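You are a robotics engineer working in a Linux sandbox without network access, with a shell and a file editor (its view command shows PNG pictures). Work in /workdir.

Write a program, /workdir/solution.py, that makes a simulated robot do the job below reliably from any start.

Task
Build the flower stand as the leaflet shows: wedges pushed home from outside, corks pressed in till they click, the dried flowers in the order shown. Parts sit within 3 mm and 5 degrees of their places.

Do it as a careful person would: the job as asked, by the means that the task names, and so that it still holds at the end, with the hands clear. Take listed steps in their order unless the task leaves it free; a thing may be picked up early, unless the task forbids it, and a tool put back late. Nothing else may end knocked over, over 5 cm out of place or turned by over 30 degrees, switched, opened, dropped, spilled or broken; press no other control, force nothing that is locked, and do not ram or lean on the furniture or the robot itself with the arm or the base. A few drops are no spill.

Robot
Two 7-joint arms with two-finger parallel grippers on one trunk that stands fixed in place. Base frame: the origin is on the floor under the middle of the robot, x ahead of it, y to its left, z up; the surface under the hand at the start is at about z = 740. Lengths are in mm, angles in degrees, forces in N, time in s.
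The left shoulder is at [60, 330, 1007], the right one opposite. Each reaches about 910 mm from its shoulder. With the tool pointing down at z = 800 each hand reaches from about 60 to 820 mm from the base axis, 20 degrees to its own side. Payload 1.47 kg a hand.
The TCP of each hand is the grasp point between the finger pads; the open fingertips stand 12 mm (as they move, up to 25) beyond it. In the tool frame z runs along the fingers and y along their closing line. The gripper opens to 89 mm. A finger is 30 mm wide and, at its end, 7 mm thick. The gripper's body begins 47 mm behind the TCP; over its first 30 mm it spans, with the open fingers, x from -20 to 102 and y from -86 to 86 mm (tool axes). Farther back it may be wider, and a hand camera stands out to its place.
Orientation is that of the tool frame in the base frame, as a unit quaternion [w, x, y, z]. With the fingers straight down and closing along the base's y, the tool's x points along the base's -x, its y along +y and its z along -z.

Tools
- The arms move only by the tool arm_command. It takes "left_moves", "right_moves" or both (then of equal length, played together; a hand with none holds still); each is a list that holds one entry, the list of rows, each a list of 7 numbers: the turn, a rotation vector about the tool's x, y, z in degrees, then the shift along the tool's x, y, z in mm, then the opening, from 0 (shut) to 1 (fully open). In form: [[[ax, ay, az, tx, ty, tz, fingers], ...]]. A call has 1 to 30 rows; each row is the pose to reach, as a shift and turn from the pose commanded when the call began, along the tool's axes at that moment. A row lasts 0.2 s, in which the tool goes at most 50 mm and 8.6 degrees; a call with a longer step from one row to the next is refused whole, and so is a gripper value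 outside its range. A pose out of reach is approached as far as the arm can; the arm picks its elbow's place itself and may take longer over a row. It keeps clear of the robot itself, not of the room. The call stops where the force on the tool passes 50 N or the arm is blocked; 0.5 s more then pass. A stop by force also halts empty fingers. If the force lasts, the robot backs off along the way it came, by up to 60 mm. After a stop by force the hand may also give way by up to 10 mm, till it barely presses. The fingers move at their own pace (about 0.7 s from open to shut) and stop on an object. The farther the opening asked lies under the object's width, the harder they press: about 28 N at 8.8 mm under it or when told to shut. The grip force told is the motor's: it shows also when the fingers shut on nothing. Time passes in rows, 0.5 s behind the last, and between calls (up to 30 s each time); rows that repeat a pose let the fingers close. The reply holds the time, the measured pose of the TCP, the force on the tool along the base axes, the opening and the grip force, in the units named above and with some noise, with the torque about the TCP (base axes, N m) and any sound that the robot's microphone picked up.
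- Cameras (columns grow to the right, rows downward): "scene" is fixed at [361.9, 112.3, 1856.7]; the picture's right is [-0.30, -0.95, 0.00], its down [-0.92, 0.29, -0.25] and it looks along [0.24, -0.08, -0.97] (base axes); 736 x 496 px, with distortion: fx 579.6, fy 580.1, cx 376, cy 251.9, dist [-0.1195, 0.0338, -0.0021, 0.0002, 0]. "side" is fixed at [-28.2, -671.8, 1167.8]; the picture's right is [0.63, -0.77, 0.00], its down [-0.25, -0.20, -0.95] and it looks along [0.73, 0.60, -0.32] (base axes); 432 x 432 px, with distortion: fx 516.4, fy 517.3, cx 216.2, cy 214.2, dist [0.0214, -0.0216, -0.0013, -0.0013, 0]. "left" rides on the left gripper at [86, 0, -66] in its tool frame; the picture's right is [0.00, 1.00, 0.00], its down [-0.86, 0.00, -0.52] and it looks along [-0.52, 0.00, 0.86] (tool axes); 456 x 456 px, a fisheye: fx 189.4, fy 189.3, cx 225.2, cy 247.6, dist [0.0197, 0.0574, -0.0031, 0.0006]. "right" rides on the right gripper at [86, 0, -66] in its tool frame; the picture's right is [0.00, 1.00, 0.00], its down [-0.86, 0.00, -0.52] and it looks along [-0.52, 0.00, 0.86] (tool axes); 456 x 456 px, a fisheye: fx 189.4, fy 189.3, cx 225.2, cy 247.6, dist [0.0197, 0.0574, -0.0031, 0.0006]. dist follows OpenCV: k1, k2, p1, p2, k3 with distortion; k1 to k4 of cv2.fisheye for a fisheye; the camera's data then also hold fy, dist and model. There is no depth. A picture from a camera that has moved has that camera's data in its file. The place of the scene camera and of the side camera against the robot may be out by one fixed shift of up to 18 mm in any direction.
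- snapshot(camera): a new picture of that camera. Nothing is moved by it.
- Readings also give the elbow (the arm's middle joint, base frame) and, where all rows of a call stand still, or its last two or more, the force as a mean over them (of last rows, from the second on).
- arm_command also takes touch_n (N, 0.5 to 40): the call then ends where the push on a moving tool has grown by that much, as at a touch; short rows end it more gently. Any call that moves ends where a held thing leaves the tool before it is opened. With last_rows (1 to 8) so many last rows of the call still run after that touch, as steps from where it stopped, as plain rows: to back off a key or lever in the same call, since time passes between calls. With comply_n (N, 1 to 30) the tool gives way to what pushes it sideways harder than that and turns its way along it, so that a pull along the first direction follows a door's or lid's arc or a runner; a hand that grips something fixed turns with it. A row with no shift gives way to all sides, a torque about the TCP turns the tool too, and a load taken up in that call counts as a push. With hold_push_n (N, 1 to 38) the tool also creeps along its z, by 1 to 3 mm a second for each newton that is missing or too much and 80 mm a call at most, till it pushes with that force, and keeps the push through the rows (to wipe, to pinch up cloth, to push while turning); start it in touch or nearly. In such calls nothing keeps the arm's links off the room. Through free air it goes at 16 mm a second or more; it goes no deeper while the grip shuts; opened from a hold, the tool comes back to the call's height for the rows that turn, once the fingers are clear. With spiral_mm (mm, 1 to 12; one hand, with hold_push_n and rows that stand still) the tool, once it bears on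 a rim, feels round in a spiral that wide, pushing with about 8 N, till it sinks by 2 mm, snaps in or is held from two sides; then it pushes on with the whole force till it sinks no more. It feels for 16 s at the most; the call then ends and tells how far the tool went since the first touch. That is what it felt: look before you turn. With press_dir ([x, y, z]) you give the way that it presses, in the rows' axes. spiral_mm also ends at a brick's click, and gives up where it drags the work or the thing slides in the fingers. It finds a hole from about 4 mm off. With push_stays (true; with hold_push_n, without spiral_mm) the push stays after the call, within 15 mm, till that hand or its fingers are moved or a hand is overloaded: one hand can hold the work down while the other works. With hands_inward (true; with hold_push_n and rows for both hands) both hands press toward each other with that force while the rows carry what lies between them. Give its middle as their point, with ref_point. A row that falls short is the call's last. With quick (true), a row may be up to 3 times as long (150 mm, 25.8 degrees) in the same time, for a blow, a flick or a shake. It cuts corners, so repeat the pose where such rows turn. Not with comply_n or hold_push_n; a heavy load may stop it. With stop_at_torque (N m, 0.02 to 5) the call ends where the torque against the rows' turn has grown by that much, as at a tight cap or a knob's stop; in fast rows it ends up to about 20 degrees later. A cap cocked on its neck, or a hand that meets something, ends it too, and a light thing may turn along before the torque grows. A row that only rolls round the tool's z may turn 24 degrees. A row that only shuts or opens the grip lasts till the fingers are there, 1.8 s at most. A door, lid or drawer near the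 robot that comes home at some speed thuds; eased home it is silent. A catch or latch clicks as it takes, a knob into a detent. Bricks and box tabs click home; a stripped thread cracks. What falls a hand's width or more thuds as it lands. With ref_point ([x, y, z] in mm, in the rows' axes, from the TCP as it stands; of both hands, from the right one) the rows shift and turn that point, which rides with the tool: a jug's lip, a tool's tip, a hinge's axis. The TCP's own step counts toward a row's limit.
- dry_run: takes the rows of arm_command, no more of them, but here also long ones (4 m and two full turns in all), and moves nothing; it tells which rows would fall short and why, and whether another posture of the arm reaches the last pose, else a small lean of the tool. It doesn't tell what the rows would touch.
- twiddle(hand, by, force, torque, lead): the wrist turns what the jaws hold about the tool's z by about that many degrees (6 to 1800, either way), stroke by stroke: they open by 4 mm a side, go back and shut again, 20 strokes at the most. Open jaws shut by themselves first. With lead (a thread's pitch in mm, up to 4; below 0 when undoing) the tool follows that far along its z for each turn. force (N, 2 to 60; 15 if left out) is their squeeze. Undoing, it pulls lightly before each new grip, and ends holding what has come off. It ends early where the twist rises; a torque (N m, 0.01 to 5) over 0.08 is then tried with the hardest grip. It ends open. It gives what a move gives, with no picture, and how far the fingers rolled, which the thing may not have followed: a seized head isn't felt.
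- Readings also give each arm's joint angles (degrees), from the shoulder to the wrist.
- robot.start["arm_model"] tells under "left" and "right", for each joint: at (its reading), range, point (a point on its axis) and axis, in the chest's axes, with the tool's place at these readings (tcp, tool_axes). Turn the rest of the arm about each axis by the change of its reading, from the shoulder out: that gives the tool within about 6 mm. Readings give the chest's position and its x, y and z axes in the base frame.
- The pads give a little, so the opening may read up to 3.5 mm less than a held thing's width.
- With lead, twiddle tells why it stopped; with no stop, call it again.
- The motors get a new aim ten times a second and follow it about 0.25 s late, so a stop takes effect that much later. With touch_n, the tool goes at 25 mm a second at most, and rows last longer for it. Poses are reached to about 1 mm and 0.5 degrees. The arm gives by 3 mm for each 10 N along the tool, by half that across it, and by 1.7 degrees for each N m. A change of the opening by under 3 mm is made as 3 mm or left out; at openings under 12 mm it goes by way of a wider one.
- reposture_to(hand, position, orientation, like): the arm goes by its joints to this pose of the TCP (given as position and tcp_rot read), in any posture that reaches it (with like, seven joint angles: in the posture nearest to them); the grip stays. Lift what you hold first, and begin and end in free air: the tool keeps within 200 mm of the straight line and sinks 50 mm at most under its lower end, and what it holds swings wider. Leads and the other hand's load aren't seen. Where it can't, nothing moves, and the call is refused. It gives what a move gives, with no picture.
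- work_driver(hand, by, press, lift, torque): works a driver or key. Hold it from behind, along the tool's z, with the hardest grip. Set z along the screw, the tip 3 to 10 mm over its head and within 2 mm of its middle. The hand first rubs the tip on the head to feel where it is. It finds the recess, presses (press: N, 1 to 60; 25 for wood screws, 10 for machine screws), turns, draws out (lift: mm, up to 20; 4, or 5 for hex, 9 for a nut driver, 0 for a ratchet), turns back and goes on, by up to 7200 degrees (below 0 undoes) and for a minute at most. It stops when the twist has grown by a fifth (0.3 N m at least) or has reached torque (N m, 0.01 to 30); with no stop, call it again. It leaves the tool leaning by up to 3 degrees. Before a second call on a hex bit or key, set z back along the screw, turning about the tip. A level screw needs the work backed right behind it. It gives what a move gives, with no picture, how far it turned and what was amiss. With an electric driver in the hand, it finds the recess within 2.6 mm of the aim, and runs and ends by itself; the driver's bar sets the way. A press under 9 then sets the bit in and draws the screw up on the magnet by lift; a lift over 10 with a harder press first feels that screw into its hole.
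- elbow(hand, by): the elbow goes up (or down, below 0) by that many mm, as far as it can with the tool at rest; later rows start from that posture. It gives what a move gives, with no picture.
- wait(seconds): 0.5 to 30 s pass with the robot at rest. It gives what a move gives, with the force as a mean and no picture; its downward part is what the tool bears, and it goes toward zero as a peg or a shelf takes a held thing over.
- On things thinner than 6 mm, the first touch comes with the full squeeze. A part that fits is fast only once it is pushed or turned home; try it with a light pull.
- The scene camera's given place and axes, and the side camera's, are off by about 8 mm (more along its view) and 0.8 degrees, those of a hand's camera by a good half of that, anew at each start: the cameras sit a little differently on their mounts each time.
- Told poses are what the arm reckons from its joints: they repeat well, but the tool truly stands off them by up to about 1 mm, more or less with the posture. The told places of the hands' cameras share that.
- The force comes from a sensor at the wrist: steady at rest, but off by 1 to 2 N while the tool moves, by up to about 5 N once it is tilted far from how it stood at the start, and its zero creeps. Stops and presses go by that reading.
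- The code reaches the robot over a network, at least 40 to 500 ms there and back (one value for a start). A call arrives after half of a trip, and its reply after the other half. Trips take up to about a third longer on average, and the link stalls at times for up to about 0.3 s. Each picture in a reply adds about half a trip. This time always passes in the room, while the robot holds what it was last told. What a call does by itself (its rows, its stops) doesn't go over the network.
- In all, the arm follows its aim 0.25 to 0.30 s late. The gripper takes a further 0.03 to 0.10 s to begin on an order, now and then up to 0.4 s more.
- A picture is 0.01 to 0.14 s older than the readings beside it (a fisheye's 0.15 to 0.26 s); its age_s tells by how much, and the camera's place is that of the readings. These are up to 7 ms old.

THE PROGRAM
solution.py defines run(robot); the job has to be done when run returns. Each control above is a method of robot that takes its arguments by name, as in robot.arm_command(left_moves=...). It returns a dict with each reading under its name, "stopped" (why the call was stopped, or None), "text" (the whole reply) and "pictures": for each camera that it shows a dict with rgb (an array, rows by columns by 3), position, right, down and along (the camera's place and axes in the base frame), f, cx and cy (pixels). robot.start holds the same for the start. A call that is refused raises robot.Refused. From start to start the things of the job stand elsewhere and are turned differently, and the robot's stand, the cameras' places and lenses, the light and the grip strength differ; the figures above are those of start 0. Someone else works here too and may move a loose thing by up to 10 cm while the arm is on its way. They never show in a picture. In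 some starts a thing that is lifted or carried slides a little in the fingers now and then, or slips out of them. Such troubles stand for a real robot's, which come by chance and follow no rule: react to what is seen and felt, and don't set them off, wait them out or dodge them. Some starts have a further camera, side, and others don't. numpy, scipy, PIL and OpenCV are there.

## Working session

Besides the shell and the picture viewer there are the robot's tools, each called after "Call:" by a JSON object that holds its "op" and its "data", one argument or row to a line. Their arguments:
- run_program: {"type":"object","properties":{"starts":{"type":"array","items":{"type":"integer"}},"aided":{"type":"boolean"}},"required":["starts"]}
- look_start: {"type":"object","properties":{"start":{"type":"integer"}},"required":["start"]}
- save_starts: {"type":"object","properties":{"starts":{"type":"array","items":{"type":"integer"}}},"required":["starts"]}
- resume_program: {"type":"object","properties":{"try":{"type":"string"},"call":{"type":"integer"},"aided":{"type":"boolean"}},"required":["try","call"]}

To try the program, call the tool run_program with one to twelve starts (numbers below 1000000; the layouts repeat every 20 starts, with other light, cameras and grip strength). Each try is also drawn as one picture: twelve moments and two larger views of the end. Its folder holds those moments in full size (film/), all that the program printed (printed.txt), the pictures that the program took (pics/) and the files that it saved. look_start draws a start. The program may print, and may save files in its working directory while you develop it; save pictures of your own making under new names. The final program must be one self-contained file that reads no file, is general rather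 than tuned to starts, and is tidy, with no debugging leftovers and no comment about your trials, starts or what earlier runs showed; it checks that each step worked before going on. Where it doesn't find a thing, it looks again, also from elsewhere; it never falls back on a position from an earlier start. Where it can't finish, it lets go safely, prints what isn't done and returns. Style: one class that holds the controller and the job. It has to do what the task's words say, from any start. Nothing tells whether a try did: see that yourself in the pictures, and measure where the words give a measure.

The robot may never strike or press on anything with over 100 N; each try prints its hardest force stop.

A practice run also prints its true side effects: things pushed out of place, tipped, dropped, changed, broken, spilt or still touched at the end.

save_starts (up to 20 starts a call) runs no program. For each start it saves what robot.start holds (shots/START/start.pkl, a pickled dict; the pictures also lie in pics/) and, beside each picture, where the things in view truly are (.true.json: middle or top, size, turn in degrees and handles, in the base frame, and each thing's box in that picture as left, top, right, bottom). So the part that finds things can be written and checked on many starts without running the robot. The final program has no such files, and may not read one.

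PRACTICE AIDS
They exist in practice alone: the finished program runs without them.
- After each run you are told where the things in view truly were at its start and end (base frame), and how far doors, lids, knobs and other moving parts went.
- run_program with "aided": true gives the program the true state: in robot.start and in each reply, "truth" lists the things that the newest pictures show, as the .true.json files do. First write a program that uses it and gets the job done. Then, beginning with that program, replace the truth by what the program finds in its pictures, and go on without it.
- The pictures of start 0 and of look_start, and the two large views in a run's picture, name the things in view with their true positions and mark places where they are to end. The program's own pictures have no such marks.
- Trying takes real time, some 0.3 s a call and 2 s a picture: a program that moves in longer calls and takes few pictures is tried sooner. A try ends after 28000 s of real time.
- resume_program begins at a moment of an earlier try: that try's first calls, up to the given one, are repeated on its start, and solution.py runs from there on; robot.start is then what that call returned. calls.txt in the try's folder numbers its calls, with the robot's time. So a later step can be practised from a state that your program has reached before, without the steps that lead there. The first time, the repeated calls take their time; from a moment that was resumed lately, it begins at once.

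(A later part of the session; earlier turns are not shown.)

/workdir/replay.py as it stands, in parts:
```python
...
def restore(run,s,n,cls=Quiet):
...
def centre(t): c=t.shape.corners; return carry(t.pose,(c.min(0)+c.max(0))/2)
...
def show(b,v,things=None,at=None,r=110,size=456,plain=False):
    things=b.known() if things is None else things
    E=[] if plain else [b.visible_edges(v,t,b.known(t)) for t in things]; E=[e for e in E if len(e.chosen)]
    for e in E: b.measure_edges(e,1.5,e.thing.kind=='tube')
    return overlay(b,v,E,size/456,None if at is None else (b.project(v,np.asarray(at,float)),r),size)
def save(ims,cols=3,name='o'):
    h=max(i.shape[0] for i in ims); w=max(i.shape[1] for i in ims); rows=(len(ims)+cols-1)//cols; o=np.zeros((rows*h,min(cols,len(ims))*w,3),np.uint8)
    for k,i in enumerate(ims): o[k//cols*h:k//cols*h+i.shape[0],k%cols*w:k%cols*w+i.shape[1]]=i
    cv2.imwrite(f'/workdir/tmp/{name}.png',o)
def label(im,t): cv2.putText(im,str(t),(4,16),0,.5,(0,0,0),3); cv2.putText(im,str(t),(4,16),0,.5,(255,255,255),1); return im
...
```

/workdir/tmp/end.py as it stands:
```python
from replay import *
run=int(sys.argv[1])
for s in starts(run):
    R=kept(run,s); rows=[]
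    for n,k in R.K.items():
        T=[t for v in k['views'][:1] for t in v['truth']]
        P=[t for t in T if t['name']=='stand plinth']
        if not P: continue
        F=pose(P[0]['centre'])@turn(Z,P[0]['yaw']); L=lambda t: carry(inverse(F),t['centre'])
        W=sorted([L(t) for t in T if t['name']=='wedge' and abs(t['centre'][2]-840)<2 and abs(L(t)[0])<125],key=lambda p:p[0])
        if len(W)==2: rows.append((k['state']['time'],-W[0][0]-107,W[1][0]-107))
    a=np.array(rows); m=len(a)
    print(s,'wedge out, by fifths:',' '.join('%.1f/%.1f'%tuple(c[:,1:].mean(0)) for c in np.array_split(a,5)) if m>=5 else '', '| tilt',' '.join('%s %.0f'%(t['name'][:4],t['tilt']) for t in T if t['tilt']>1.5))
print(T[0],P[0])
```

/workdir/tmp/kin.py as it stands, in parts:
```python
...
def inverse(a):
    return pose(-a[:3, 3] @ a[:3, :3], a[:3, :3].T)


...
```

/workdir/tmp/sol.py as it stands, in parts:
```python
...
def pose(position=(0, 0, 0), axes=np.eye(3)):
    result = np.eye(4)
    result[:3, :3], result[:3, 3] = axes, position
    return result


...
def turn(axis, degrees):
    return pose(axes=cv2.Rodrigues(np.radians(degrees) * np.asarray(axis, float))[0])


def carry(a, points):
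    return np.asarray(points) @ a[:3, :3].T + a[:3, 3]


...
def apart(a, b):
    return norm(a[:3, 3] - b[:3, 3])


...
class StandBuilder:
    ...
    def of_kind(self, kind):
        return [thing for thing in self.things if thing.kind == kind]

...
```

Call:
{"op": "run_program", "data": {
  "starts": [140,84,85,86,87,89,90,91,82,96,99,92],
  "aided": true
}}

```text
start 140: the program ran to its end; ended at 995 s after 471 calls; force stops 0; side effects: none; picture: runs/012_start140/film.png
truly, at the start (base frame, mm): stand plinth middle [575.0, 46.0, 751.0], turned 174.0 degrees; slate sign middle [500.0, -270.0, 763.0], turned -90.0 degrees; stepped post middle [601.0, 281.0, 802.0], turned -136.0 degrees; stepped post middle [739.0, 157.0, 794.0], turned -156.0 degrees; dark rail middle [669.0, 417.0, 761.0], turned -19.0 degrees; pale rail middle [641.0, 337.0, 761.0], turned -19.0 degrees; wedge middle [500.0, -188.0, 758.0], turned 90.0 degrees; wedge middle [457.0, -296.0, 750.0], turned 78.0 degrees; glass tube middle [779.0, -112.0, 752.0], turned 127.0 degrees; glass tube middle [458.0, -356.0, 786.0], turned 140.0 degrees; glass tube middle [529.0, -336.0, 794.0], turned 39.0 degrees; glass tube middle [530.0, -444.0, 753.0], turned 178.0 degrees; lavender stem middle [702.0, -296.0, 830.0], turned -90.0 degrees; billy button stem middle [701.0, -184.0, 819.0], turned -90.0 degrees; globe amaranth stem middle [701.0, -352.0, 820.0], turned -90.0 degrees; bunny tail stem middle [702.0, -240.0, 826.0], turned -90.0 degrees
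truly, at the end (base frame, mm): stand plinth middle [550.0, 39.0, 751.0], turned -60.0 degrees; slate sign middle [516.0, 21.0, 767.0], turned -59.0 degrees; stepped post middle [618.0, -41.0, 800.0], turned -60.0 degrees; stepped post middle [512.0, 138.0, 800.0], turned 120.0 degrees; dark rail middle [565.0, 49.0, 787.0], turned -59.0 degrees; pale rail middle [565.0, 48.0, 825.0], turned -60.0 degrees; wedge middle [620.0, -43.0, 840.0], turned -60.0 degrees; wedge middle [511.0, 141.0, 840.0], turned 120.0 degrees; glass tube middle [532.0, 106.0, 808.0], turned 77.0 degrees; glass tube middle [599.0, -8.0, 808.0], turned -139.0 degrees; glass tube middle [554.0, 67.0, 808.0], turned 99.0 degrees; glass tube middle [577.0, 30.0, 808.0], turned -95.0 degrees; lavender stem middle [532.0, 105.0, 848.0], turned 22.0 degrees; billy button stem middle [554.0, 67.0, 837.0], turned 33.0 degrees; globe amaranth stem middle [578.0, 29.0, 838.0], turned -81.0 degrees; bunny tail stem middle [598.0, -8.0, 844.0], turned -61.0 degrees
The flower stand is built.
t 994.6 setbacks 2

start 84: the program ran to its end; ended at 901 s after 432 calls; force stops 0; side effects: none; picture: runs/012_start84/film.png
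truly, at the start (base frame, mm): stand plinth middle [662.0, 113.0, 751.0], turned 70.0 degrees; slate sign middle [500.0, -170.0, 763.0], turned -90.0 degrees; stepped post middle [567.0, 317.0, 802.0], turned 175.0 degrees; stepped post middle [735.0, 326.0, 794.0], turned 7.0 degrees; dark rail middle [562.0, 481.0, 761.0], turned -2.0 degrees; pale rail middle [559.0, 396.0, 761.0], turned -2.0 degrees; wedge middle [452.0, -179.0, 754.0], turned -11.0 degrees; wedge middle [595.0, -299.0, 756.0], turned 77.0 degrees; glass tube middle [635.0, -86.0, 794.0], turned -90.0 degrees; glass tube middle [635.0, -142.0, 794.0], turned -90.0 degrees; glass tube middle [596.0, -215.0, 794.0], turned -173.0 degrees; glass tube middle [635.0, -254.0, 794.0], turned -90.0 degrees; lavender stem middle [701.0, -197.0, 830.0], turned -90.0 degrees; billy button stem middle [701.0, -85.0, 819.0], turned -90.0 degrees; globe amaranth stem middle [701.0, -253.0, 820.0], turned -90.0 degrees; bunny tail stem middle [701.0, -141.0, 826.0], turned -90.0 degrees
truly, at the end (base frame, mm): stand plinth middle [534.0, 80.0, 751.0], turned -60.0 degrees; slate sign middle [502.0, 61.0, 767.0], turned -60.0 degrees; stepped post middle [498.0, 179.0, 800.0], turned -60.0 degrees; stepped post middle [602.0, 0.0, 800.0], turned -60.0 degrees; dark rail middle [550.0, 89.0, 787.0], turned -60.0 degrees; pale rail middle [550.0, 89.0, 825.0], turned -60.0 degrees; wedge middle [604.0, -3.0, 840.0], turned -61.0 degrees; wedge middle [496.0, 182.0, 840.0], turned 120.0 degrees; glass tube middle [584.0, 33.0, 808.0], turned -98.0 degrees; glass tube middle [539.0, 109.0, 808.0], turned -106.0 degrees; glass tube middle [562.0, 70.0, 808.0], turned -154.0 degrees; glass tube middle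 [517.0, 146.0, 808.0], turned 30.0 degrees; lavender stem middle [518.0, 145.0, 848.0], turned 129.0 degrees; billy button stem middle [539.0, 109.0, 837.0], turned 111.0 degrees; globe amaranth stem middle [563.0, 71.0, 838.0], turned -67.0 degrees; bunny tail stem middle [583.0, 33.0, 844.0], turned -55.0 degrees
The flower stand is built.
t 901.3 setbacks 1

start 85: the program ran to its end; ended at 1306 s after 562 calls; force stops 0; side effects: none; picture: runs/012_start85/film.png
truly, at the start (base frame, mm): stand plinth middle [567.0, 72.0, 751.0], turned 30.0 degrees; slate sign middle [500.0, -220.0, 763.0], turned -90.0 degrees; stepped post middle [551.0, 257.0, 802.0], turned 118.0 degrees; stepped post middle [667.0, 313.0, 802.0], turned -10.0 degrees; dark rail middle [641.0, 462.0, 761.0], turned 11.0 degrees; pale rail middle [658.0, 379.0, 761.0], turned 11.0 degrees; wedge middle [747.0, -160.0, 750.0], turned 138.0 degrees; wedge middle [591.0, -359.0, 743.0], turned -21.0 degrees; glass tube middle [679.0, -409.0, 753.0], turned 180.0 degrees; glass tube middle [736.0, -408.0, 753.0], turned -176.0 degrees; glass tube middle [729.0, -87.0, 786.0], turned -4.0 degrees; glass tube middle [635.0, -304.0, 794.0], turned -90.0 degrees; lavender stem middle [701.0, -246.0, 830.0], turned -90.0 degrees; billy button stem middle [701.0, -134.0, 819.0], turned -90.0 degrees; globe amaranth stem middle [701.0, -302.0, 820.0], turned -90.0 degrees; bunny tail stem middle [701.0, -190.0, 826.0], turned -90.0 degrees
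truly, at the end (base frame, mm): stand plinth middle [554.0, 61.0, 751.0], turned -50.0 degrees; slate sign middle [525.0, 37.0, 767.0], turned -50.0 degrees; stepped post middle [501.0, 152.0, 800.0], turned 130.0 degrees; stepped post middle [635.0, -7.0, 800.0], turned -50.0 degrees; dark rail middle [568.0, 72.0, 787.0], turned -50.0 degrees; pale rail middle [568.0, 72.0, 825.0], turned -50.0 degrees; wedge middle [637.0, -9.0, 840.0], turned -50.0 degrees; wedge middle [490.0, 165.0, 840.0], turned 129.0 degrees; glass tube middle [554.0, 89.0, 808.0], turned 46.0 degrees; glass tube middle [611.0, 21.0, 808.0], turned -64.0 degrees; glass tube middle [525.0, 122.0, 808.0], turned 28.0 degrees; glass tube middle [582.0, 56.0, 808.0], turned -49.0 degrees; lavender stem middle [526.0, 121.0, 848.0], turned -56.0 degrees; billy button stem middle [554.0, 89.0, 837.0], turned -35.0 degrees; globe amaranth stem middle [582.0, 56.0, 838.0], turned -89.0 degrees; bunny tail stem middle [611.0, 20.0, 844.0], turned -97.0 degrees
The flower stand is built.
t 1306.3 setbacks 1

start 86: the program ran to its end; ended at 1031 s after 488 calls; force stops 1, the hardest at 50 N; side effects: none; picture: runs/012_start86/film.png
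truly, at the start (base frame, mm): stand plinth middle [643.0, 23.0, 751.0], turned 58.0 degrees; slate sign middle [500.0, -270.0, 763.0], turned -90.0 degrees; stepped post middle [461.0, 222.0, 794.0], turned 103.0 degrees; stepped post middle [649.0, 268.0, 802.0], turned -81.0 degrees; dark rail middle [657.0, 406.0, 761.0], turned -1.0 degrees; pale rail middle [656.0, 321.0, 761.0], turned -1.0 degrees; wedge middle [462.0, -183.0, 756.0], turned 169.0 degrees; wedge middle [667.0, -318.0, 758.0], turned 77.0 degrees; glass tube middle [455.0, -397.0, 786.0], turned -129.0 degrees; glass tube middle [743.0, -237.0, 786.0], turned -166.0 degrees; glass tube middle [473.0, -341.0, 794.0], turned -151.0 degrees; glass tube middle [518.0, -403.0, 786.0], turned -76.0 degrees; lavender stem middle [702.0, -296.0, 830.0], turned -90.0 degrees; billy button stem middle [701.0, -184.0, 819.0], turned -90.0 degrees; globe amaranth stem middle [701.0, -352.0, 820.0], turned -90.0 degrees; bunny tail stem middle [702.0, -240.0, 826.0], turned -90.0 degrees
truly, at the end (base frame, mm): stand plinth middle [564.0, 27.0, 751.0], turned -53.0 degrees; slate sign middle [533.0, 4.0, 767.0], turned -53.0 degrees; stepped post middle [640.0, -45.0, 800.0], turned -53.0 degrees; stepped post middle [516.0, 121.0, 800.0], turned 127.0 degrees; dark rail middle [578.0, 38.0, 787.0], turned -53.0 degrees; pale rail middle [578.0, 38.0, 825.0], turned -53.0 degrees; wedge middle [514.0, 124.0, 840.0], turned 127.0 degrees; wedge middle [642.0, -48.0, 840.0], turned -53.0 degrees; glass tube middle [539.0, 90.0, 808.0], turned -121.0 degrees; glass tube middle [618.0, -16.0, 808.0], turned 154.0 degrees; glass tube middle [592.0, 20.0, 808.0], turned 177.0 degrees; glass tube middle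 [565.0, 55.0, 808.0], turned -23.0 degrees; lavender stem middle [538.0, 90.0, 848.0], turned -98.0 degrees; billy button stem middle [564.0, 55.0, 837.0], turned -21.0 degrees; globe amaranth stem middle [592.0, 20.0, 838.0], turned -122.0 degrees; bunny tail stem middle [618.0, -16.0, 844.0], turned -28.0 degrees
The flower stand is built.
t 1031.1 setbacks 1

start 87: the program ran to its end; ended at 943 s after 449 calls; force stops 0; side effects: none; picture: runs/012_start87/film.png
truly, at the start (base frame, mm): stand plinth middle [678.0, 122.0, 751.0], turned 38.0 degrees; slate sign middle [493.0, -167.0, 763.0], turned -86.0 degrees; stepped post middle [596.0, 316.0, 802.0], turned 9.0 degrees; stepped post middle [813.0, 334.0, 748.0], turned 14.0 degrees; dark rail middle [608.0, 491.0, 761.0], turned -3.0 degrees; pale rail middle [604.0, 406.0, 761.0], turned -3.0 degrees; wedge middle [516.0, -141.0, 758.0], turned 83.0 degrees; wedge middle [523.0, -286.0, 758.0], turned 81.0 degrees; glass tube middle [598.0, -230.0, 794.0], turned -81.0 degrees; glass tube middle [493.0, 18.0, 753.0], turned -1.0 degrees; glass tube middle [745.0, -220.0, 786.0], turned 142.0 degrees; glass tube middle [461.0, -95.0, 794.0], turned 166.0 degrees; lavender stem middle [696.0, -180.0, 830.0], turned -86.0 degrees; billy button stem middle [688.0, -69.0, 819.0], turned -86.0 degrees; globe amaranth stem middle [699.0, -236.0, 820.0], turned -86.0 degrees; bunny tail stem middle [692.0, -125.0, 826.0], turned -86.0 degrees
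truly, at the end (base frame, mm): stand plinth middle [550.0, 125.0, 751.0], turned -49.0 degrees; slate sign middle [493.0, -167.0, 763.0], turned -86.0 degrees; stepped post middle [632.0, 58.0, 800.0], turned -49.0 degrees; stepped post middle [495.0, 215.0, 800.0], turned 131.0 degrees; dark rail middle [564.0, 136.0, 787.0], turned -49.0 degrees; pale rail middle [564.0, 136.0, 825.0], turned -49.0 degrees; wedge middle [637.0, 52.0, 840.0], turned -47.0 degrees; wedge middle [493.0, 219.0, 840.0], turned 131.0 degrees; glass tube middle [578.0, 120.0, 808.0], turned -61.0 degrees; glass tube middle [802.0, 188.0, 752.0], turned -152.0 degrees; glass tube middle [520.0, 186.0, 808.0], turned 100.0 degrees; glass tube middle [549.0, 153.0, 808.0], turned 149.0 degrees; lavender stem middle [696.0, -180.0, 830.0], turned -86.0 degrees; billy button stem middle [688.0, -69.0, 819.0], turned -86.0 degrees; globe amaranth stem middle [699.0, -236.0, 820.0], turned -86.0 degrees; bunny tail stem middle [692.0, -125.0, 826.0], turned -86.0 degrees
Not done: cork, lavender, billy button, globe amaranth, bunny tail, sign (debug time limit).
t 943.0 setbacks 12

start 89: the program ran to its end; ended at 1556 s after 652 calls; force stops 0; side effects: none; picture: runs/012_start89/film.png
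truly, at the start (base frame, mm): stand plinth middle [561.0, 39.0, 751.0], turned 108.0 degrees; slate sign middle [500.0, -270.0, 763.0], turned -90.0 degrees; stepped post middle [723.0, 205.0, 794.0], turned 5.0 degrees; stepped post middle [590.0, 218.0, 802.0], turned -93.0 degrees; dark rail middle [555.0, 405.0, 761.0], turned 3.0 degrees; pale rail middle [559.0, 320.0, 761.0], turned 3.0 degrees; wedge middle [673.0, -300.0, 758.0], turned 89.0 degrees; wedge middle [455.0, -391.0, 743.0], turned 109.0 degrees; glass tube middle [482.0, -101.0, 753.0], turned 13.0 degrees; glass tube middle [699.0, -104.0, 753.0], turned -15.0 degrees; glass tube middle [596.0, -178.0, 794.0], turned 92.0 degrees; glass tube middle [659.0, -404.0, 786.0], turned -18.0 degrees; lavender stem middle [702.0, -296.0, 830.0], turned -90.0 degrees; billy button stem middle [701.0, -184.0, 819.0], turned -90.0 degrees; globe amaranth stem middle [701.0, -352.0, 820.0], turned -90.0 degrees; bunny tail stem middle [702.0, -240.0, 826.0], turned -90.0 degrees
truly, at the end (base frame, mm): stand plinth middle [557.0, 28.0, 751.0], turned -51.0 degrees; slate sign middle [527.0, 4.0, 767.0], turned -51.0 degrees; stepped post middle [637.0, -40.0, 800.0], turned 129.0 degrees; stepped post middle [505.0, 120.0, 800.0], turned -51.0 degrees; dark rail middle [571.0, 40.0, 787.0], turned -51.0 degrees; pale rail middle [571.0, 40.0, 825.0], turned -50.0 degrees; wedge middle [503.0, 122.0, 840.0], turned 129.0 degrees; wedge middle [639.0, -43.0, 840.0], turned -51.0 degrees; glass tube middle [557.0, 57.0, 808.0], turned -55.0 degrees; glass tube middle [529.0, 91.0, 808.0], turned -35.0 degrees; glass tube middle [585.0, 24.0, 808.0], turned 123.0 degrees; glass tube middle [613.0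, -10.0, 808.0], turned 35.0 degrees; lavender stem middle [528.0, 91.0, 848.0], turned 160.0 degrees; billy button stem middle [557.0, 57.0, 837.0], turned -69.0 degrees; globe amaranth stem middle [586.0, 23.0, 838.0], turned -119.0 degrees; bunny tail stem middle [612.0, -10.0, 844.0], turned -80.0 degrees
The flower stand is built.
t 1555.8 setbacks 7

start 90: the program ran to its end; ended at 965 s after 425 calls; force stops 0; side effects: none; picture: runs/012_start90/film.png
truly, at the start (base frame, mm): stand plinth middle [681.0, 54.0, 751.0], turned 111.0 degrees; slate sign middle [550.0, -220.0, 763.0], turned -90.0 degrees; stepped post middle [536.0, 256.0, 802.0], turned -70.0 degrees; stepped post middle [614.0, 273.0, 802.0], turned -73.0 degrees; dark rail middle [621.0, 444.0, 761.0], turned -6.0 degrees; pale rail middle [612.0, 360.0, 761.0], turned -6.0 degrees; wedge middle [568.0, -157.0, 758.0], turned 63.0 degrees; wedge middle [711.0, -352.0, 750.0], turned -155.0 degrees; glass tube middle [522.0, -134.0, 794.0], turned -8.0 degrees; glass tube middle [685.0, -192.0, 794.0], turned -90.0 degrees; glass tube middle [685.0, -248.0, 794.0], turned -90.0 degrees; glass tube middle [791.0, -348.0, 786.0], turned 4.0 degrees; lavender stem middle [752.0, -246.0, 830.0], turned -90.0 degrees; billy button stem middle [751.0, -134.0, 819.0], turned -90.0 degrees; globe amaranth stem middle [751.0, -302.0, 820.0], turned -90.0 degrees; bunny tail stem middle [751.0, -190.0, 826.0], turned -90.0 degrees
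truly, at the end (base frame, mm): stand plinth middle [570.0, 52.0, 751.0], turned -60.0 degrees; slate sign middle [536.0, 33.0, 767.0], turned -60.0 degrees; stepped post middle [637.0, -29.0, 800.0], turned 120.0 degrees; stepped post middle [534.0, 151.0, 800.0], turned -60.0 degrees; dark rail middle [586.0, 61.0, 787.0], turned -60.0 degrees; pale rail middle [586.0, 61.0, 825.0], turned 120.0 degrees; wedge middle [532.0, 153.0, 840.0], turned 120.0 degrees; wedge middle [639.0, -32.0, 840.0], turned -60.0 degrees; glass tube middle [597.0, 42.0, 808.0], turned 29.0 degrees; glass tube middle [575.0, 80.0, 808.0], turned -102.0 degrees; glass tube middle [619.0, 4.0, 808.0], turned -126.0 degrees; glass tube middle [553.0, 119.0, 808.0], turned 54.0 degrees; lavender stem middle [554.0, 120.0, 848.0], turned -89.0 degrees; billy button stem middle [574.0, 81.0, 837.0], turned 4.0 degrees; globe amaranth stem middle [597.0, 42.0, 838.0], turned -79.0 degrees; bunny tail stem middle [620.0, 4.0, 844.0], turned -81.0 degrees
The flower stand is built.
t 964.4 setbacks 1

start 91: the program ran to its end; ended at 933 s after 432 calls; force stops 0; side effects: none; picture: runs/012_start91/film.png
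truly, at the start (base frame, mm): stand plinth middle [673.0, 58.0, 751.0], turned -161.0 degrees; slate sign middle [500.0, -220.0, 763.0], turned -90.0 degrees; stepped post middle [718.0, 206.0, 794.0], turned -122.0 degrees; stepped post middle [639.0, 270.0, 802.0], turned 147.0 degrees; dark rail middle [590.0, 455.0, 761.0], turned 7.0 degrees; pale rail middle [601.0, 371.0, 761.0], turned 7.0 degrees; wedge middle [458.0, -159.0, 755.0], turned 23.0 degrees; wedge middle [455.0, -317.0, 754.0], turned -32.0 degrees; glass tube middle [691.0, -51.0, 753.0], turned 178.0 degrees; glass tube middle [635.0, -192.0, 794.0], turned -90.0 degrees; glass tube middle [598.0, -292.0, 794.0], turned 93.0 degrees; glass tube middle [577.0, -352.0, 786.0], turned -80.0 degrees; lavender stem middle [701.0, -247.0, 830.0], turned -90.0 degrees; billy button stem middle [701.0, -135.0, 819.0], turned -90.0 degrees; globe amaranth stem middle [701.0, -303.0, 820.0], turned -90.0 degrees; bunny tail stem middle [701.0, -191.0, 826.0], turned -90.0 degrees
truly, at the end (base frame, mm): stand plinth middle [533.0, 54.0, 751.0], turned -51.0 degrees; slate sign middle [504.0, 30.0, 767.0], turned -52.0 degrees; stepped post middle [483.0, 146.0, 800.0], turned -51.0 degrees; stepped post middle [612.0, -17.0, 800.0], turned -52.0 degrees; dark rail middle [547.0, 65.0, 787.0], turned -51.0 degrees; pale rail middle [547.0, 65.0, 825.0], turned -52.0 degrees; wedge middle [614.0, -19.0, 840.0], turned -52.0 degrees; wedge middle [481.0, 149.0, 840.0], turned 128.0 degrees; glass tube middle [506.0, 117.0, 808.0], turned -141.0 degrees; glass tube middle [589.0, 14.0, 808.0], turned -134.0 degrees; glass tube middle [533.0, 82.0, 808.0], turned 96.0 degrees; glass tube middle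 [561.0, 48.0, 808.0], turned -36.0 degrees; lavender stem middle [506.0, 117.0, 848.0], turned -132.0 degrees; billy button stem middle [533.0, 83.0, 837.0], turned -77.0 degrees; globe amaranth stem middle [561.0, 48.0, 838.0], turned -55.0 degrees; bunny tail stem middle [589.0, 14.0, 844.0], turned -50.0 degrees
The flower stand is built.
t 932.7 setbacks 0

start 82: the program ran to its end; ended at 1007 s after 422 calls; force stops 0; side effects: none; picture: runs/012_start82/film.png
truly, at the start (base frame, mm): stand plinth middle [610.0, -82.0, 751.0], turned -173.0 degrees; slate sign middle [550.0, -320.0, 763.0], turned -90.0 degrees; stepped post middle [547.0, 112.0, 794.0], turned -162.0 degrees; stepped post middle [601.0, 184.0, 802.0], turned 82.0 degrees; dark rail middle [628.0, 370.0, 761.0], turned 0.0 degrees; pale rail middle [628.0, 285.0, 761.0], turned 0.0 degrees; wedge middle [505.0, -387.0, 750.0], turned 53.0 degrees; wedge middle [576.0, -374.0, 758.0], turned -99.0 degrees; glass tube middle [649.0, -241.0, 794.0], turned 57.0 degrees; glass tube middle [685.0, -292.0, 794.0], turned -90.0 degrees; glass tube middle [648.0, -359.0, 794.0], turned 124.0 degrees; glass tube middle [675.0, -455.0, 786.0], turned 91.0 degrees; lavender stem middle [752.0, -346.0, 830.0], turned -90.0 degrees; billy button stem middle [751.0, -234.0, 819.0], turned -90.0 degrees; globe amaranth stem middle [751.0, -402.0, 820.0], turned -90.0 degrees; bunny tail stem middle [752.0, -290.0, 826.0], turned -90.0 degrees
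truly, at the end (base frame, mm): stand plinth middle [576.0, -22.0, 751.0], turned -72.0 degrees; slate sign middle [540.0, -33.0, 767.0], turned -72.0 degrees; stepped post middle [626.0, -115.0, 800.0], turned -72.0 degrees; stepped post middle [561.0, 83.0, 800.0], turned 108.0 degrees; dark rail middle [594.0, -16.0, 787.0], turned -72.0 degrees; pale rail middle [594.0, -16.0, 825.0], turned -72.0 degrees; wedge middle [560.0, 86.0, 840.0], turned 108.0 degrees; wedge middle [627.0, -118.0, 840.0], turned -73.0 degrees; glass tube middle [600.0, -37.0, 808.0], turned -24.0 degrees; glass tube middle [573.0, 47.0, 808.0], turned -1.0 degrees; glass tube middle [587.0, 5.0, 808.0], turned 132.0 degrees; glass tube middle [615.0, -78.0, 808.0], turned 122.0 degrees; lavender stem middle [573.0, 48.0, 848.0], turned -148.0 degrees; billy button stem middle [587.0, 5.0, 837.0], turned -46.0 degrees; globe amaranth stem middle [601.0, -37.0, 838.0], turned 89.0 degrees; bunny tail stem middle [615.0, -78.0, 844.0], turned -50.0 degrees
The flower stand is built.
t 1006.4 setbacks 2

start 96: the program ran to its end; ended at 1207 s after 539 calls; force stops 0; side effects: none; picture: runs/012_start96/film.png
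truly, at the start (base frame, mm): stand plinth middle [574.0, -19.0, 751.0], turned -160.0 degrees; slate sign middle [500.0, -270.0, 763.0], turned -90.0 degrees; stepped post middle [594.0, 216.0, 802.0], turned 108.0 degrees; stepped post middle [715.0, 197.0, 802.0], turned 74.0 degrees; dark rail middle [651.0, 384.0, 761.0], turned -15.0 degrees; pale rail middle [630.0, 302.0, 761.0], turned -15.0 degrees; wedge middle [461.0, -198.0, 755.0], turned -144.0 degrees; wedge middle [456.0, -173.0, 747.0], turned -31.0 degrees; glass tube middle [723.0, -402.0, 786.0], turned -152.0 degrees; glass tube middle [550.0, -454.0, 753.0], turned -179.0 degrees; glass tube middle [690.0, -441.0, 753.0], turned -179.0 degrees; glass tube middle [743.0, -317.0, 786.0], turned -169.0 degrees; lavender stem middle [702.0, -297.0, 830.0], turned -90.0 degrees; billy button stem middle [702.0, -185.0, 819.0], turned -90.0 degrees; globe amaranth stem middle [702.0, -353.0, 820.0], turned -90.0 degrees; bunny tail stem middle [702.0, -241.0, 826.0], turned -90.0 degrees
truly, at the end (base frame, mm): stand plinth middle [540.0, 50.0, 751.0], turned -57.0 degrees; slate sign middle [500.0, -270.0, 763.0], turned -90.0 degrees; stepped post middle [611.0, -27.0, 800.0], turned -57.0 degrees; stepped post middle [498.0, 147.0, 800.0], turned 123.0 degrees; dark rail middle [555.0, 59.0, 787.0], turned -57.0 degrees; pale rail middle [555.0, 60.0, 825.0], turned -57.0 degrees; wedge middle [613.0, -30.0, 840.0], turned -57.0 degrees; wedge middle [496.0, 150.0, 840.0], turned 123.0 degrees; glass tube middle [567.0, 41.0, 808.0], turned 25.0 degrees; glass tube middle [542.0, 78.0, 808.0], turned -44.0 degrees; glass tube middle [590.0, 4.0, 808.0], turned 112.0 degrees; glass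 tube middle [519.0, 115.0, 808.0], turned 129.0 degrees; lavender stem middle [520.0, 114.0, 848.0], turned 163.0 degrees; billy button stem middle [543.0, 78.0, 837.0], turned 102.0 degrees; globe amaranth stem middle [568.0, 40.0, 838.0], turned -73.0 degrees; bunny tail stem middle [622.0, -67.0, 746.0], turned 133.0 degrees
Not done: bunny tail, sign (debug time limit).
t 1207.0 setbacks 12

start 99: the program ran to its end; ended at 1065 s after 441 calls; force stops 0; side effects: none; picture: runs/012_start99/film.png
truly, at the start (base frame, mm): stand plinth middle [656.0, 94.0, 751.0], turned 166.0 degrees; slate sign middle [500.0, -170.0, 763.0], turned -90.0 degrees; stepped post middle [622.0, 292.0, 802.0], turned 21.0 degrees; stepped post middle [733.0, 258.0, 802.0], turned -176.0 degrees; dark rail middle [643.0, 434.0, 761.0], turned -12.0 degrees; pale rail middle [625.0, 351.0, 761.0], turned -12.0 degrees; wedge middle [451.0, -166.0, 743.0], turned -69.0 degrees; wedge middle [497.0, -219.0, 758.0], turned 167.0 degrees; glass tube middle [595.0, -282.0, 794.0], turned 140.0 degrees; glass tube middle [635.0, -142.0, 794.0], turned -90.0 degrees; glass tube middle [635.0, -198.0, 794.0], turned -90.0 degrees; glass tube middle [744.0, -293.0, 786.0], turned 172.0 degrees; lavender stem middle [701.0, -197.0, 830.0], turned -90.0 degrees; billy button stem middle [701.0, -85.0, 819.0], turned -90.0 degrees; globe amaranth stem middle [701.0, -253.0, 820.0], turned -90.0 degrees; bunny tail stem middle [701.0, -141.0, 826.0], turned -90.0 degrees
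truly, at the end (base frame, mm): stand plinth middle [476.0, 111.0, 751.0], turned -85.0 degrees; slate sign middle [438.0, 109.0, 767.0], turned -85.0 degrees; stepped post middle [503.0, 9.0, 800.0], turned 95.0 degrees; stepped post middle [485.0, 216.0, 800.0], turned 95.0 degrees; dark rail middle [494.0, 113.0, 787.0], turned -85.0 degrees; pale rail middle [494.0, 113.0, 825.0], turned -85.0 degrees; wedge middle [485.0, 219.0, 840.0], turned 95.0 degrees; wedge middle [504.0, 6.0, 840.0], turned -85.0 degrees; glass tube middle [500.0, 47.0, 808.0], turned 174.0 degrees; glass tube middle [492.0, 135.0, 808.0], turned -124.0 degrees; glass tube middle [496.0, 91.0, 808.0], turned -49.0 degrees; glass tube middle [487.0, 179.0, 808.0], turned 178.0 degrees; lavender stem middle [487.0, 180.0, 848.0], turned 126.0 degrees; billy button stem middle [492.0, 135.0, 837.0], turned 40.0 degrees; globe amaranth stem middle [496.0, 91.0, 838.0], turned -28.0 degrees; bunny tail stem middle [500.0, 48.0, 844.0], turned -76.0 degrees
The flower stand is built.
t 1065.2 setbacks 0

start 92: the program ran to its end; ended at 1766 s after 693 calls; force stops 0; side effects: none; picture: runs/012_start92/film.png
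truly, at the start (base frame, mm): stand plinth middle [661.0, -113.0, 751.0], turned 167.0 degrees; slate sign middle [500.0, -370.0, 763.0], turned -90.0 degrees; stepped post middle [626.0, -4.0, 760.0], turned 79.0 degrees; stepped post middle [528.0, 0.0, 748.0], turned 166.0 degrees; dark rail middle [611.0, 287.0, 761.0], turned 3.0 degrees; pale rail middle [614.0, 202.0, 761.0], turned 3.0 degrees; wedge middle [449.0, -356.0, 743.0], turned -55.0 degrees; wedge middle [446.0, -489.0, 743.0], turned 61.0 degrees; glass tube middle [742.0, -362.0, 786.0], turned 166.0 degrees; glass tube middle [752.0, -552.0, 753.0], turned -160.0 degrees; glass tube middle [625.0, -189.0, 763.0], turned 122.0 degrees; glass tube middle [536.0, -504.0, 786.0], turned 41.0 degrees; lavender stem middle [702.0, -396.0, 830.0], turned -90.0 degrees; billy button stem middle [701.0, -284.0, 819.0], turned -90.0 degrees; globe amaranth stem middle [701.0, -452.0, 820.0], turned -90.0 degrees; bunny tail stem middle [702.0, -340.0, 826.0], turned -90.0 degrees
truly, at the end (base frame, mm): stand plinth middle [496.0, -85.0, 751.0], turned -99.0 degrees; slate sign middle [500.0, -370.0, 763.0], turned -90.0 degrees; stepped post middle [530.0, 15.0, 800.0], turned -99.0 degrees; stepped post middle [497.0, -190.0, 800.0], turned 81.0 degrees; dark rail middle [514.0, -88.0, 787.0], turned 81.0 degrees; pale rail middle [514.0, -88.0, 825.0], turned 81.0 degrees; wedge middle [531.0, 19.0, 840.0], turned 80.0 degrees; wedge middle [497.0, -194.0, 840.0], turned -99.0 degrees; glass tube middle [504.0, -153.0, 808.0], turned -93.0 degrees; glass tube middle [524.0, -23.0, 808.0], turned 152.0 degrees; glass tube middle [510.0, -109.0, 808.0], turned 115.0 degrees; glass tube middle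 [517.0, -67.0, 808.0], turned 88.0 degrees; lavender stem middle [702.0, -397.0, 830.0], turned -90.0 degrees; billy button stem middle [702.0, -286.0, 819.0], turned -90.0 degrees; globe amaranth stem middle [702.0, -453.0, 820.0], turned -90.0 degrees; bunny tail stem middle [702.0, -341.0, 826.0], turned -90.0 degrees
Not done: cork, lavender, billy button, globe amaranth, bunny tail, sign (debug time limit).
t 1765.9 setbacks 6
```

```bash
cd /workdir; for s in 140 84 85 86 87 89 90 91 82 96 99 92; do echo "== $s"; grep -E "SETBACK|nudge|wedges|CRASH" runs/012_start$s/log.txt | sed 's/np.float64//g; s/SETBACK //' | cut -c1-90 | tr -s ' ' | tr '\n' ';'; echo; done; ./py tmp/end.py 12 | head -12
```

```text
== 140
 930.3 nudge out 0.4; 940.1 nudged 1.5; 940.1 the wedge is not home; 945.8 nudge out 0.1; 955.5 nudged -0.5; 958.7 nudge out -0.4; 968.6 nudged 1.7; 968.6 the wedge is not home; 982.9 wedges [(-0.4), (-0.2)];
== 84
 376.6 the wedge is not home; 847.1 nudge out 0.3; 856.9 nudged -0.1; 864.1 nudge out 0.6; 874.2 nudged 0.2; 890.5 wedges [(0.5), (-0.5)];
== 85
1228.2 nudge out 1.0;1238.7 nudged 1.6;1238.7 the wedge is not home;1247.8 nudge out 0.8;1258.7 nudged -0.6;1271.2 nudge out 1.5;1282.0 nudged 1.4;1294.1 wedges [(-3.5), (-0.3)];
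== 86
 802.8 the fingers missed the lavender; 960.7 nudge out 0.8; 970.1 nudged 1.2; 993.3 nudge out 0.6;1002.6 nudged -0.4;1022.7 wedges [(0.1), (0.0)];
== 87
 788.5 the cork did not click; 802.9 the cork did not click; 817.0 the cork did not click; 831.6 the cork did not click; 847.0 the cork did not click; 861.6 the cork did not click; 876.9 the cork did not click; 891.3 the cork did not click; 905.6 the cork did not click; 920.0 the cork did not click; 934.8 the cork did not click; 934.8 debug time limit;
== 89
 891.6 the tube is not where it was; 915.6 the tube is not where it was; 944.0 the tube is not where it was;1337.3 there is no clear way;1468.8 there is no clear way;1476.7 nudge out 0.1;1489.1 nudged 1.6;1489.1 the wedge is not home;1495.1 nudge out -0.5;1505.9 nudged -0.4;1512.8 nudge out -0.2;1523.9 nudged 1.7;1523.9 the wedge is not home;1544.4 wedges [(-0.3), (0.2)];
== 90
 184.3 the pale rail slipped out of the fingers; 911.6 nudge out 1.1; 922.4 nudged -0.4; 928.3 nudge out 0.3; 939.3 nudged -0.2; 952.3 wedges [(-0.3), (-0.5)];
== 91
 886.1 nudge out 0.5; 896.1 nudged -0.2; 901.7 nudge out 0.4; 911.4 nudged 0.3; 922.1 wedges [(-0.4), (0.3)];
== 82
 155.3 the dark rail slipped out of the fingers; 236.9 the pale rail slipped out of the fingers; 945.4 nudge out 2.2; 957.0 nudged -0.6; 964.2 nudge out 0.4; 976.0 nudged 0.1; 993.4 wedges [(-0.2), (-0.2)];
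== 96
 71.4 the post slipped out of the fingers; 809.0 the cork slipped out of the fingers;1047.6 the bunny tail slipped out of the fingers;1084.0 no way was found to move the bunny tail;1098.2 no way was found to move the bunny tail;1115.4 no way was found to move the bunny tail;1132.0 no way was found to move the bunny tail;1148.9 no way was found to move the bunny tail;1162.4 no way was found to move the bunny tail;1180.4 no way was found to move the bunny tail;1195.4 no way was found to move the bunny tail;1195.4 debug time limit;
== 99
 996.1 nudge out 0.7;1007.6 nudged 0.1;1014.6 nudge out 1.7;1027.5 nudged 0.1;1050.0 wedges [(-0.0), (-0.7)];
== 92
 957.9 the cork is not where it was;1074.7 the cork is not where it was;1183.8 the cork is not where it was;1289.6 the cork is not where it was;1324.9 the cork is not where it was;1760.5 debug time limit;
82 wedge out, by fifths: -0.8/2.3 -0.4/0.7 -0.5/1.2 0.3/0.7 0.3/0.4 | tilt lave 6 bill 3 glob 5 bunn 5
84 wedge out, by fifths: 3.5/0.6 0.3/-0.1 0.4/-0.1 0.9/-0.1 0.3/0.0 | tilt bill 5 glob 2 bunn 5
85 wedge out, by fifths: 2.2/-0.0 -0.4/0.7 0.3/0.9 0.4/1.2 4.5/0.4 | tilt wedg 9 lave 4 bill 5 glob 5 bunn 2
86 wedge out, by fifths: 0.0/2.8 0.3/0.9 1.1/0.7 0.6/1.8 0.8/0.9 | tilt bill 6 glob 5 bunn 5
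87 wedge out, by fifths: 0.6/3.1 -0.3/0.6 0.6/1.1 1.1/2.3 0.7/3.3 | tilt glas 90 lave 2 glob 2 bunn 2
89 wedge out, by fifths: 2.9/-0.8 1.5/-0.2 1.4/0.1 2.5/-0.7 1.7/-0.5 | tilt lave 2 bill 5 glob 3 bunn 2
90 wedge out, by fifths: 2.5/0.7 1.1/-0.0 1.0/0.0 -0.6/1.6 -0.4/1.0 | tilt lave 3 bill 3 glob 6 bunn 3
91 wedge out, by fifths: 1.4/1.2 -0.6/1.3 0.3/0.7 0.2/1.2 -0.2/0.7 | tilt lave 5 bill 5 glob 3 bunn 5
92 wedge out, by fifths: -0.1/2.3 -0.1/0.6 0.7/0.5 1.2/0.5 1.2/0.5 | tilt lave 2 bill 2 glob 2 bunn 2
96 wedge out, by fifths: 2.4/-0.4 0.6/0.2 1.1/-0.1 0.8/-0.1 0.8/-0.1 | tilt lave 2 bill 5 glob 5 bunn 87
99 wedge out, by fifths: 2.1/0.4 0.4/0.5 0.4/0.8 0.8/1.0 0.6/0.7 | tilt lave 3 bill 5 glob 5 bunn 3
140 wedge out, by fifths: 1.7/0.1 1.0/0.4 1.5/0.1 1.5/0.4 1.1/-0.2 | tilt lave 5 bill 5 glob 5 bunn 4
```

```bash
cd /workdir; W=200 ./lg.py 012 85 1215 1300 T | cut -c1-230; cat lg.py | head -40
```

```text
1217 #525 l r24 [456.8 342.8 1039.4] l10 T [0.04, 0.02, 0.0] w 65.9
1222 #526 l r23 [260.2 459.7 1081.] l0 T [0.03, 0.01, 0.0] w 65.9
1228 #527 r r25 [668.4 -47.2 904.1] l0 T [0.04, -0.03, 0.02] w 59.9
#528Lr  k98 sight 0.60 0.58 moved 2.2 plin 0.63/131 pale 0.77/135 dark 0.57/48 post 0.50/58 bunn 0.20/17 tube 0.03/2 tube 0.31/20 tube 0.17/12 cork 0.48/43 cork 0.12/3 cork 0.36/34 wedg 0.41/42 sign 0.54/29
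 sight plinth (552.9 59.8 751.2) y-50 t0L ERR[-1.1 -1.2 0.2 y0 t0] | sign (523.9 35.4 767.2) y-50 t0L ERR[-1.1 -1.6 0.2 y0 t0]
 check wedg 0.41/0.20
 nudge out 1.0
1232 #529 r r9 t4 [669. -49. 863.5] l0 T [0.01, 0.0, 0.02] w 59.9
1233 #530 r r1 [668.9 -48.6 863.5] l0 T [-0.03, -0.01, 0.02] w 0.0
1235 #531 r r4 t5 [655.6 -34.9 863.8] l0 T [0.03, -0.05, 0.02] w 0.0
1236 #532 r r4 [667.4 -48.4 863.2] l0 T [-0.01, -0.06, 0.02] w 0.0
1239 #533 r r7 [667.4 -48.3 923.8] l0 T [-0.02, 0.0, 0.01] w 59.9
#534Lr  k99 sight 0.60 0.58 moved 0.7 plin 0.68/157 pale 0.78/157 dark 0.54/46 post 0.49/55 glob 0.04/2 bunn 0.30/31 tube 0.00/2 tube 0.25/14 tube 0.14/14 cork 0.48/43 cork 0.02/0 cork 0.16/13 cork 0.34/31 we
 sight plinth (553.3 60.3 750.9) y-50 t0L ERR[-0.7 -0.7 -0.1 y-0 t0] | sign (524.2 36.0 766.9) y-50 t0L ERR[-0.8 -1.0 -0.1 y-0 t0]
 check wedg 0.40/0.13
 nudged 1.6
 SETBACK the wedge is not home
1241 #535 r r3 [668. -47.8 973.3] l0 T [-0.01, 0.01, 0.01] w 59.9
1246 #536 r repost [451.4 198.4 997.4] l15 T [0.04, 0.01, 0.01] w 59.9
1248 #537 r r5 [455.7 203.8 897.7] l15 T [0.06, -0.01, 0.02] w 59.9
#538Lr  k100 sight 0.59 0.58 moved 0.8 plin 0.67/163 pale 0.70/130 dark 0.49/54 post 0.55/64 lave 0.39/29 bill 0.21/15 tube 0.01/1 tube 0.23/26 cork 0.25/13 cork 0.56/43 cork 0.42/19 cork 0.34/14 wedg 0.38/30
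 sight plinth (553.9 59.9 751.1) y-50 t0L ERR[-0.1 -1.1 0.1 y-0 t0] | sign (524.6 35.3 767.1) y-50 t0L ERR[-0.4 -1.7 0.1 y-0 t0]
 check wedg 0.38/0.47
 nudge out 0.8
1252 #539 r r9 t4 [463.8 197.3 858.4] l15 T [0.02, 0.05, 0.0] w 59.9
1253 #540 r r1 [463.7 197.3 858.6] l15 T [0.08, 0.02, 0.01] w 0.0
1255 #541 r r4 t5 [474.4 182.4 859.3] l15 T [0.01, 0.02, -0.01] w 0.0
1256 #542 r r4 [463.4 196.5 859.] l15 T [0.05, -0.03, 0.03] w 0.0
1259 #543 r r7 [453.3 208.1 916.6] l15 T [0.01, 0.0, 0.01] w 59.9
#544Lr  k101 sight 0.56 0.55 moved 0.6 plin 0.63/161 pale 0.71/152 dark 0.47/52 post 0.57/64 lave 0.28/41 bill 0.12/24 glob 0.39/8 bunn 0.13/8 tube 0.10/3 tube 0.24/26 tube 0.05/2 cork 0.31/9 cork 0.61/43 cor
 sight plinth (553.5 60.3 750.9) y-50 t0L ERR[-0.5 -0.7 -0.1 y-0 t0] | sign (524.4 35.9 766.9) y-50 t0L ERR[-0.6 -1.1 -0.1 y-0 t0]
 check wedg 0.19/0.16
 nudged -0.6
1266 #545 r r25 [588. 80.2 970.5] l7 T [0.0, 0.01, 0.01] w 59.9
1271 #546 r r24 [668. -48. 904.2] l0 T [0.01, -0.01, 0.02] w 59.9
#547Lr  k102 sight 0.61 0.60 moved 0.7 plin 0.66/131 pale 0.77/133 dark 0.58/48 post 0.55/59 bunn 0.38/16 tube 0.01/2 tube 0.31/16 tube 0.16/12 cork 0.48/43 cork 0.07/2 cork 0.30/35 wedg 0.35/34 sign 0.54/29
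 sight plinth (552.9 60.7 751.1) y-50 t0L ERR[-1.1 -0.3 0.1 y0 t0] | sign (523.9 36.3 767.1) y-50 t0L ERR[-1.1 -0.7 0.1 y0 t0]
 check wedg 0.35/0.21
 nudge out 1.5
1275 #548 r r9 t4 [668.2 -48. 863.3] l0 T [0.01, -0.05, 0.03] w 59.9
1276 #549 r r1 [668.1 -48. 863.] l0 T [0.0, -0.04, 0.02] w 0.0
1278 #550 r r4 t5 [655.7 -34.5 864.] l0 T [0.06, 0.02, 0.02] w 0.0
1279 #551 r r4 [668.3 -46.9 863.9] l0 T [0.05, -0.03, 0.02] w 0.0
1282 #552 r r7 [667.9 -47.4 923.7] l0 T [-0.01, 0.03, 0.02] w 59.9
#553Lr  k103 sight 0.59 0.58 moved 0.5 plin 0.66/134 pale 0.77/159 dark 0.53/46 post 0.53/54 glob 0.08/2 bunn 0.22/30 tube 0.08/5 tube 0.25/14 tube 0.07/1 tube 0.14/16 cork 0.46/44 cork 0.02/0 cork 0.11/19 co
 sight plinth (552.6 60.3 751.1) y-50 t0L ERR[-1.4 -0.7 0.1 y0 t0] | sign (523.7 36.0 767.1) y-50 t1L ERR[-1.3 -1.0 0.1 y0 t1]
 check wedg 0.42/0.08
 nudged 1.4
1284 #554 r r1 [667.9 -47.4 923.4] l0 T [0.01, 0.01, 0.02] w 88.8
1287 #555 r repost [529.5 -15.7 950.5] l45 T [0.06, -0.02, 0.12] w 88.8
1288 #556 r r1 [529.5 -16.1 926.4] l45 T [0.03, -0.04, 0.1] w 88.8
#557Lr 1289 #558 r r1 [529.2 -16.2 926.] l45 T [0.02, -0.03, 0.12] w 88.8
1294 #559 r repost [512.6 40.2 943.] l25 T [0.02, 0.0, 0.03] w 88.8
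#560Lr  k104 sight 0.56 0.55 moved 1.2 plin 0.73/346 pale 0.64/413 dark 0.51/373 post 0.41/161 post 0.62/157 lave 0.16/69 bill 0.49/96 glob 0.46/99 bunn 0.35/71 tube 0.40/62 tube 0.43/74 tube 0.41/60 tube 0.4
 sight plinth (553.7 60.8 751.1) y-50 t0L ERR[-0.3 -0.2 0.1 y0 t0] | sign (524.6 36.5 767.0) y-50 t0L ERR[-0.4 -0.5 -0.0 y0 t0]
 check pale 0.64/0.70 dark 0.51/0.46 post 0.41/0.69 post 0.62/0.68 lave 0.16/-0.06 bill 0.49/0.55 glob 0.46/0.84 bunn 0.35/0.30 tube 0.40/0.12 tube 0.43/0.34 tube 0.41/0.17 tube 0.40/0.18 cork 0.64/0.8
 wedges [np.float64(-3.5), np.float64(-0.3)]
#!/usr/bin/env python3
"""lg.py run start t0 t1 [nocalls]"""
import sys,re,glob
run,s,t0,t1=sys.argv[1:5]; q='q' in sys.argv[5:]; J='j' in sys.argv[5:]
f=glob.glob(f'/workdir/runs/{int(run):03d}_*{s}/log.txt') if run!='m' else [f'/workdir/tmp/mock{s}/log.txt']
f=[x for x in f if re.search(r'(start|mock)%s/'%s,x)][0]
last=None;keep=''
for l in open(f):
    try: t=float(l.split()[0])
    except Exception: print(l.rstrip()); continue
    if not float(t0)<=t<=float(t1): continue
    l=re.sub(r'\s+',' ',l.strip()); l=l.replace('[ ','[').replace(' ]',']')
    b=l.split(' ',1)[1]
    if b.startswith('keep'): keep='k'+b.split()[1]+' '; continue
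    if b.startswith('laid out') and 'fill -' in b: continue
    if b.startswith('#'):
        if q: continue
        if ' look ' in b: b=b.replace(' look ','L')[:-3 if 'left' in b else -4]; print(b,end=' '); continue
        b=re.sub(r'stopped in row (\d+) \(\w+ hand\): the force on the tool changed.*',r'TOUCH\1',b)
        if not J: b=re.sub(r' J \[[^\]]*\]','',b)
        m=re.search(r' F \[([^\]]*)\]',b)
        if m and max(abs(float(x)) for x in m.group(1).split(','))<1.5: b=b.replace(m.group(0),'')
        m=re.search(r' T \[([^\]]*)\]',b)
        if m and 'T' not in sys.argv[5:]: b=b.replace(m.group(0),'')
        b=b.replace('touch_n=','t').replace('rows','r').replace('lean ','l')
    else:
        b=re.sub(r' \w+ 0\.00/0\b','',b)
        b=keep+b; keep=''
    print(('%.0f '%t if t!=last else ' ')+b[:int(__import__('os').environ.get('W',230))]); last=t
```

```bash
cd /workdir; cat > tmp/t2.py <<'EOF'
from replay import *
s=int(sys.argv[1]); ims=[]
for n in map(int,sys.argv[2:]):
    b,views,k=restore(12,s,n)
    P=[t for t in b.truth if t['name']=='stand plinth'][0]; F=pose(P['centre'])@turn(Z,P['yaw'])
    print(n,[(carry(inverse(F),t['centre']).round(1).tolist(),t['tilt']) for t in views[0].truth if t['name']=='wedge'])
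    for v in views:
        w=min(b.of_kind('wedge'),key=lambda w:apart(w.pose,v.pose))
        ims.append(label(show(b,v,at=centre(w),r=90,size=340,plain=True),'k%d'%n))
save(ims,4)
EOF
./py tmp/t2.py 85 98 99 100 101 102 103 104
```

```text
98 [([107.7, 17.9, 89.0], 0), ([-107.4, 18.3, 89.0], 0)]
99 [([107.0, 18.6, 89.0], 0), ([-108.0, 17.5, 89.0], 0)]
100 [([107.0, 18.6, 89.0], 0), ([-108.0, 17.5, 89.0], 0)]
101 [([107.0, 18.6, 89.0], 0), ([-120.2, 18.6, 89.0], 9)]
102 [([107.0, 18.6, 89.0], 0), ([-120.2, 18.6, 89.0], 9)]
103 [([107.0, 18.6, 89.0], 0), ([-120.8, 17.8, 89.0], 9)]
104 [([107.0, 18.6, 89.0], 0), ([-120.8, 17.8, 89.0], 9)]
```

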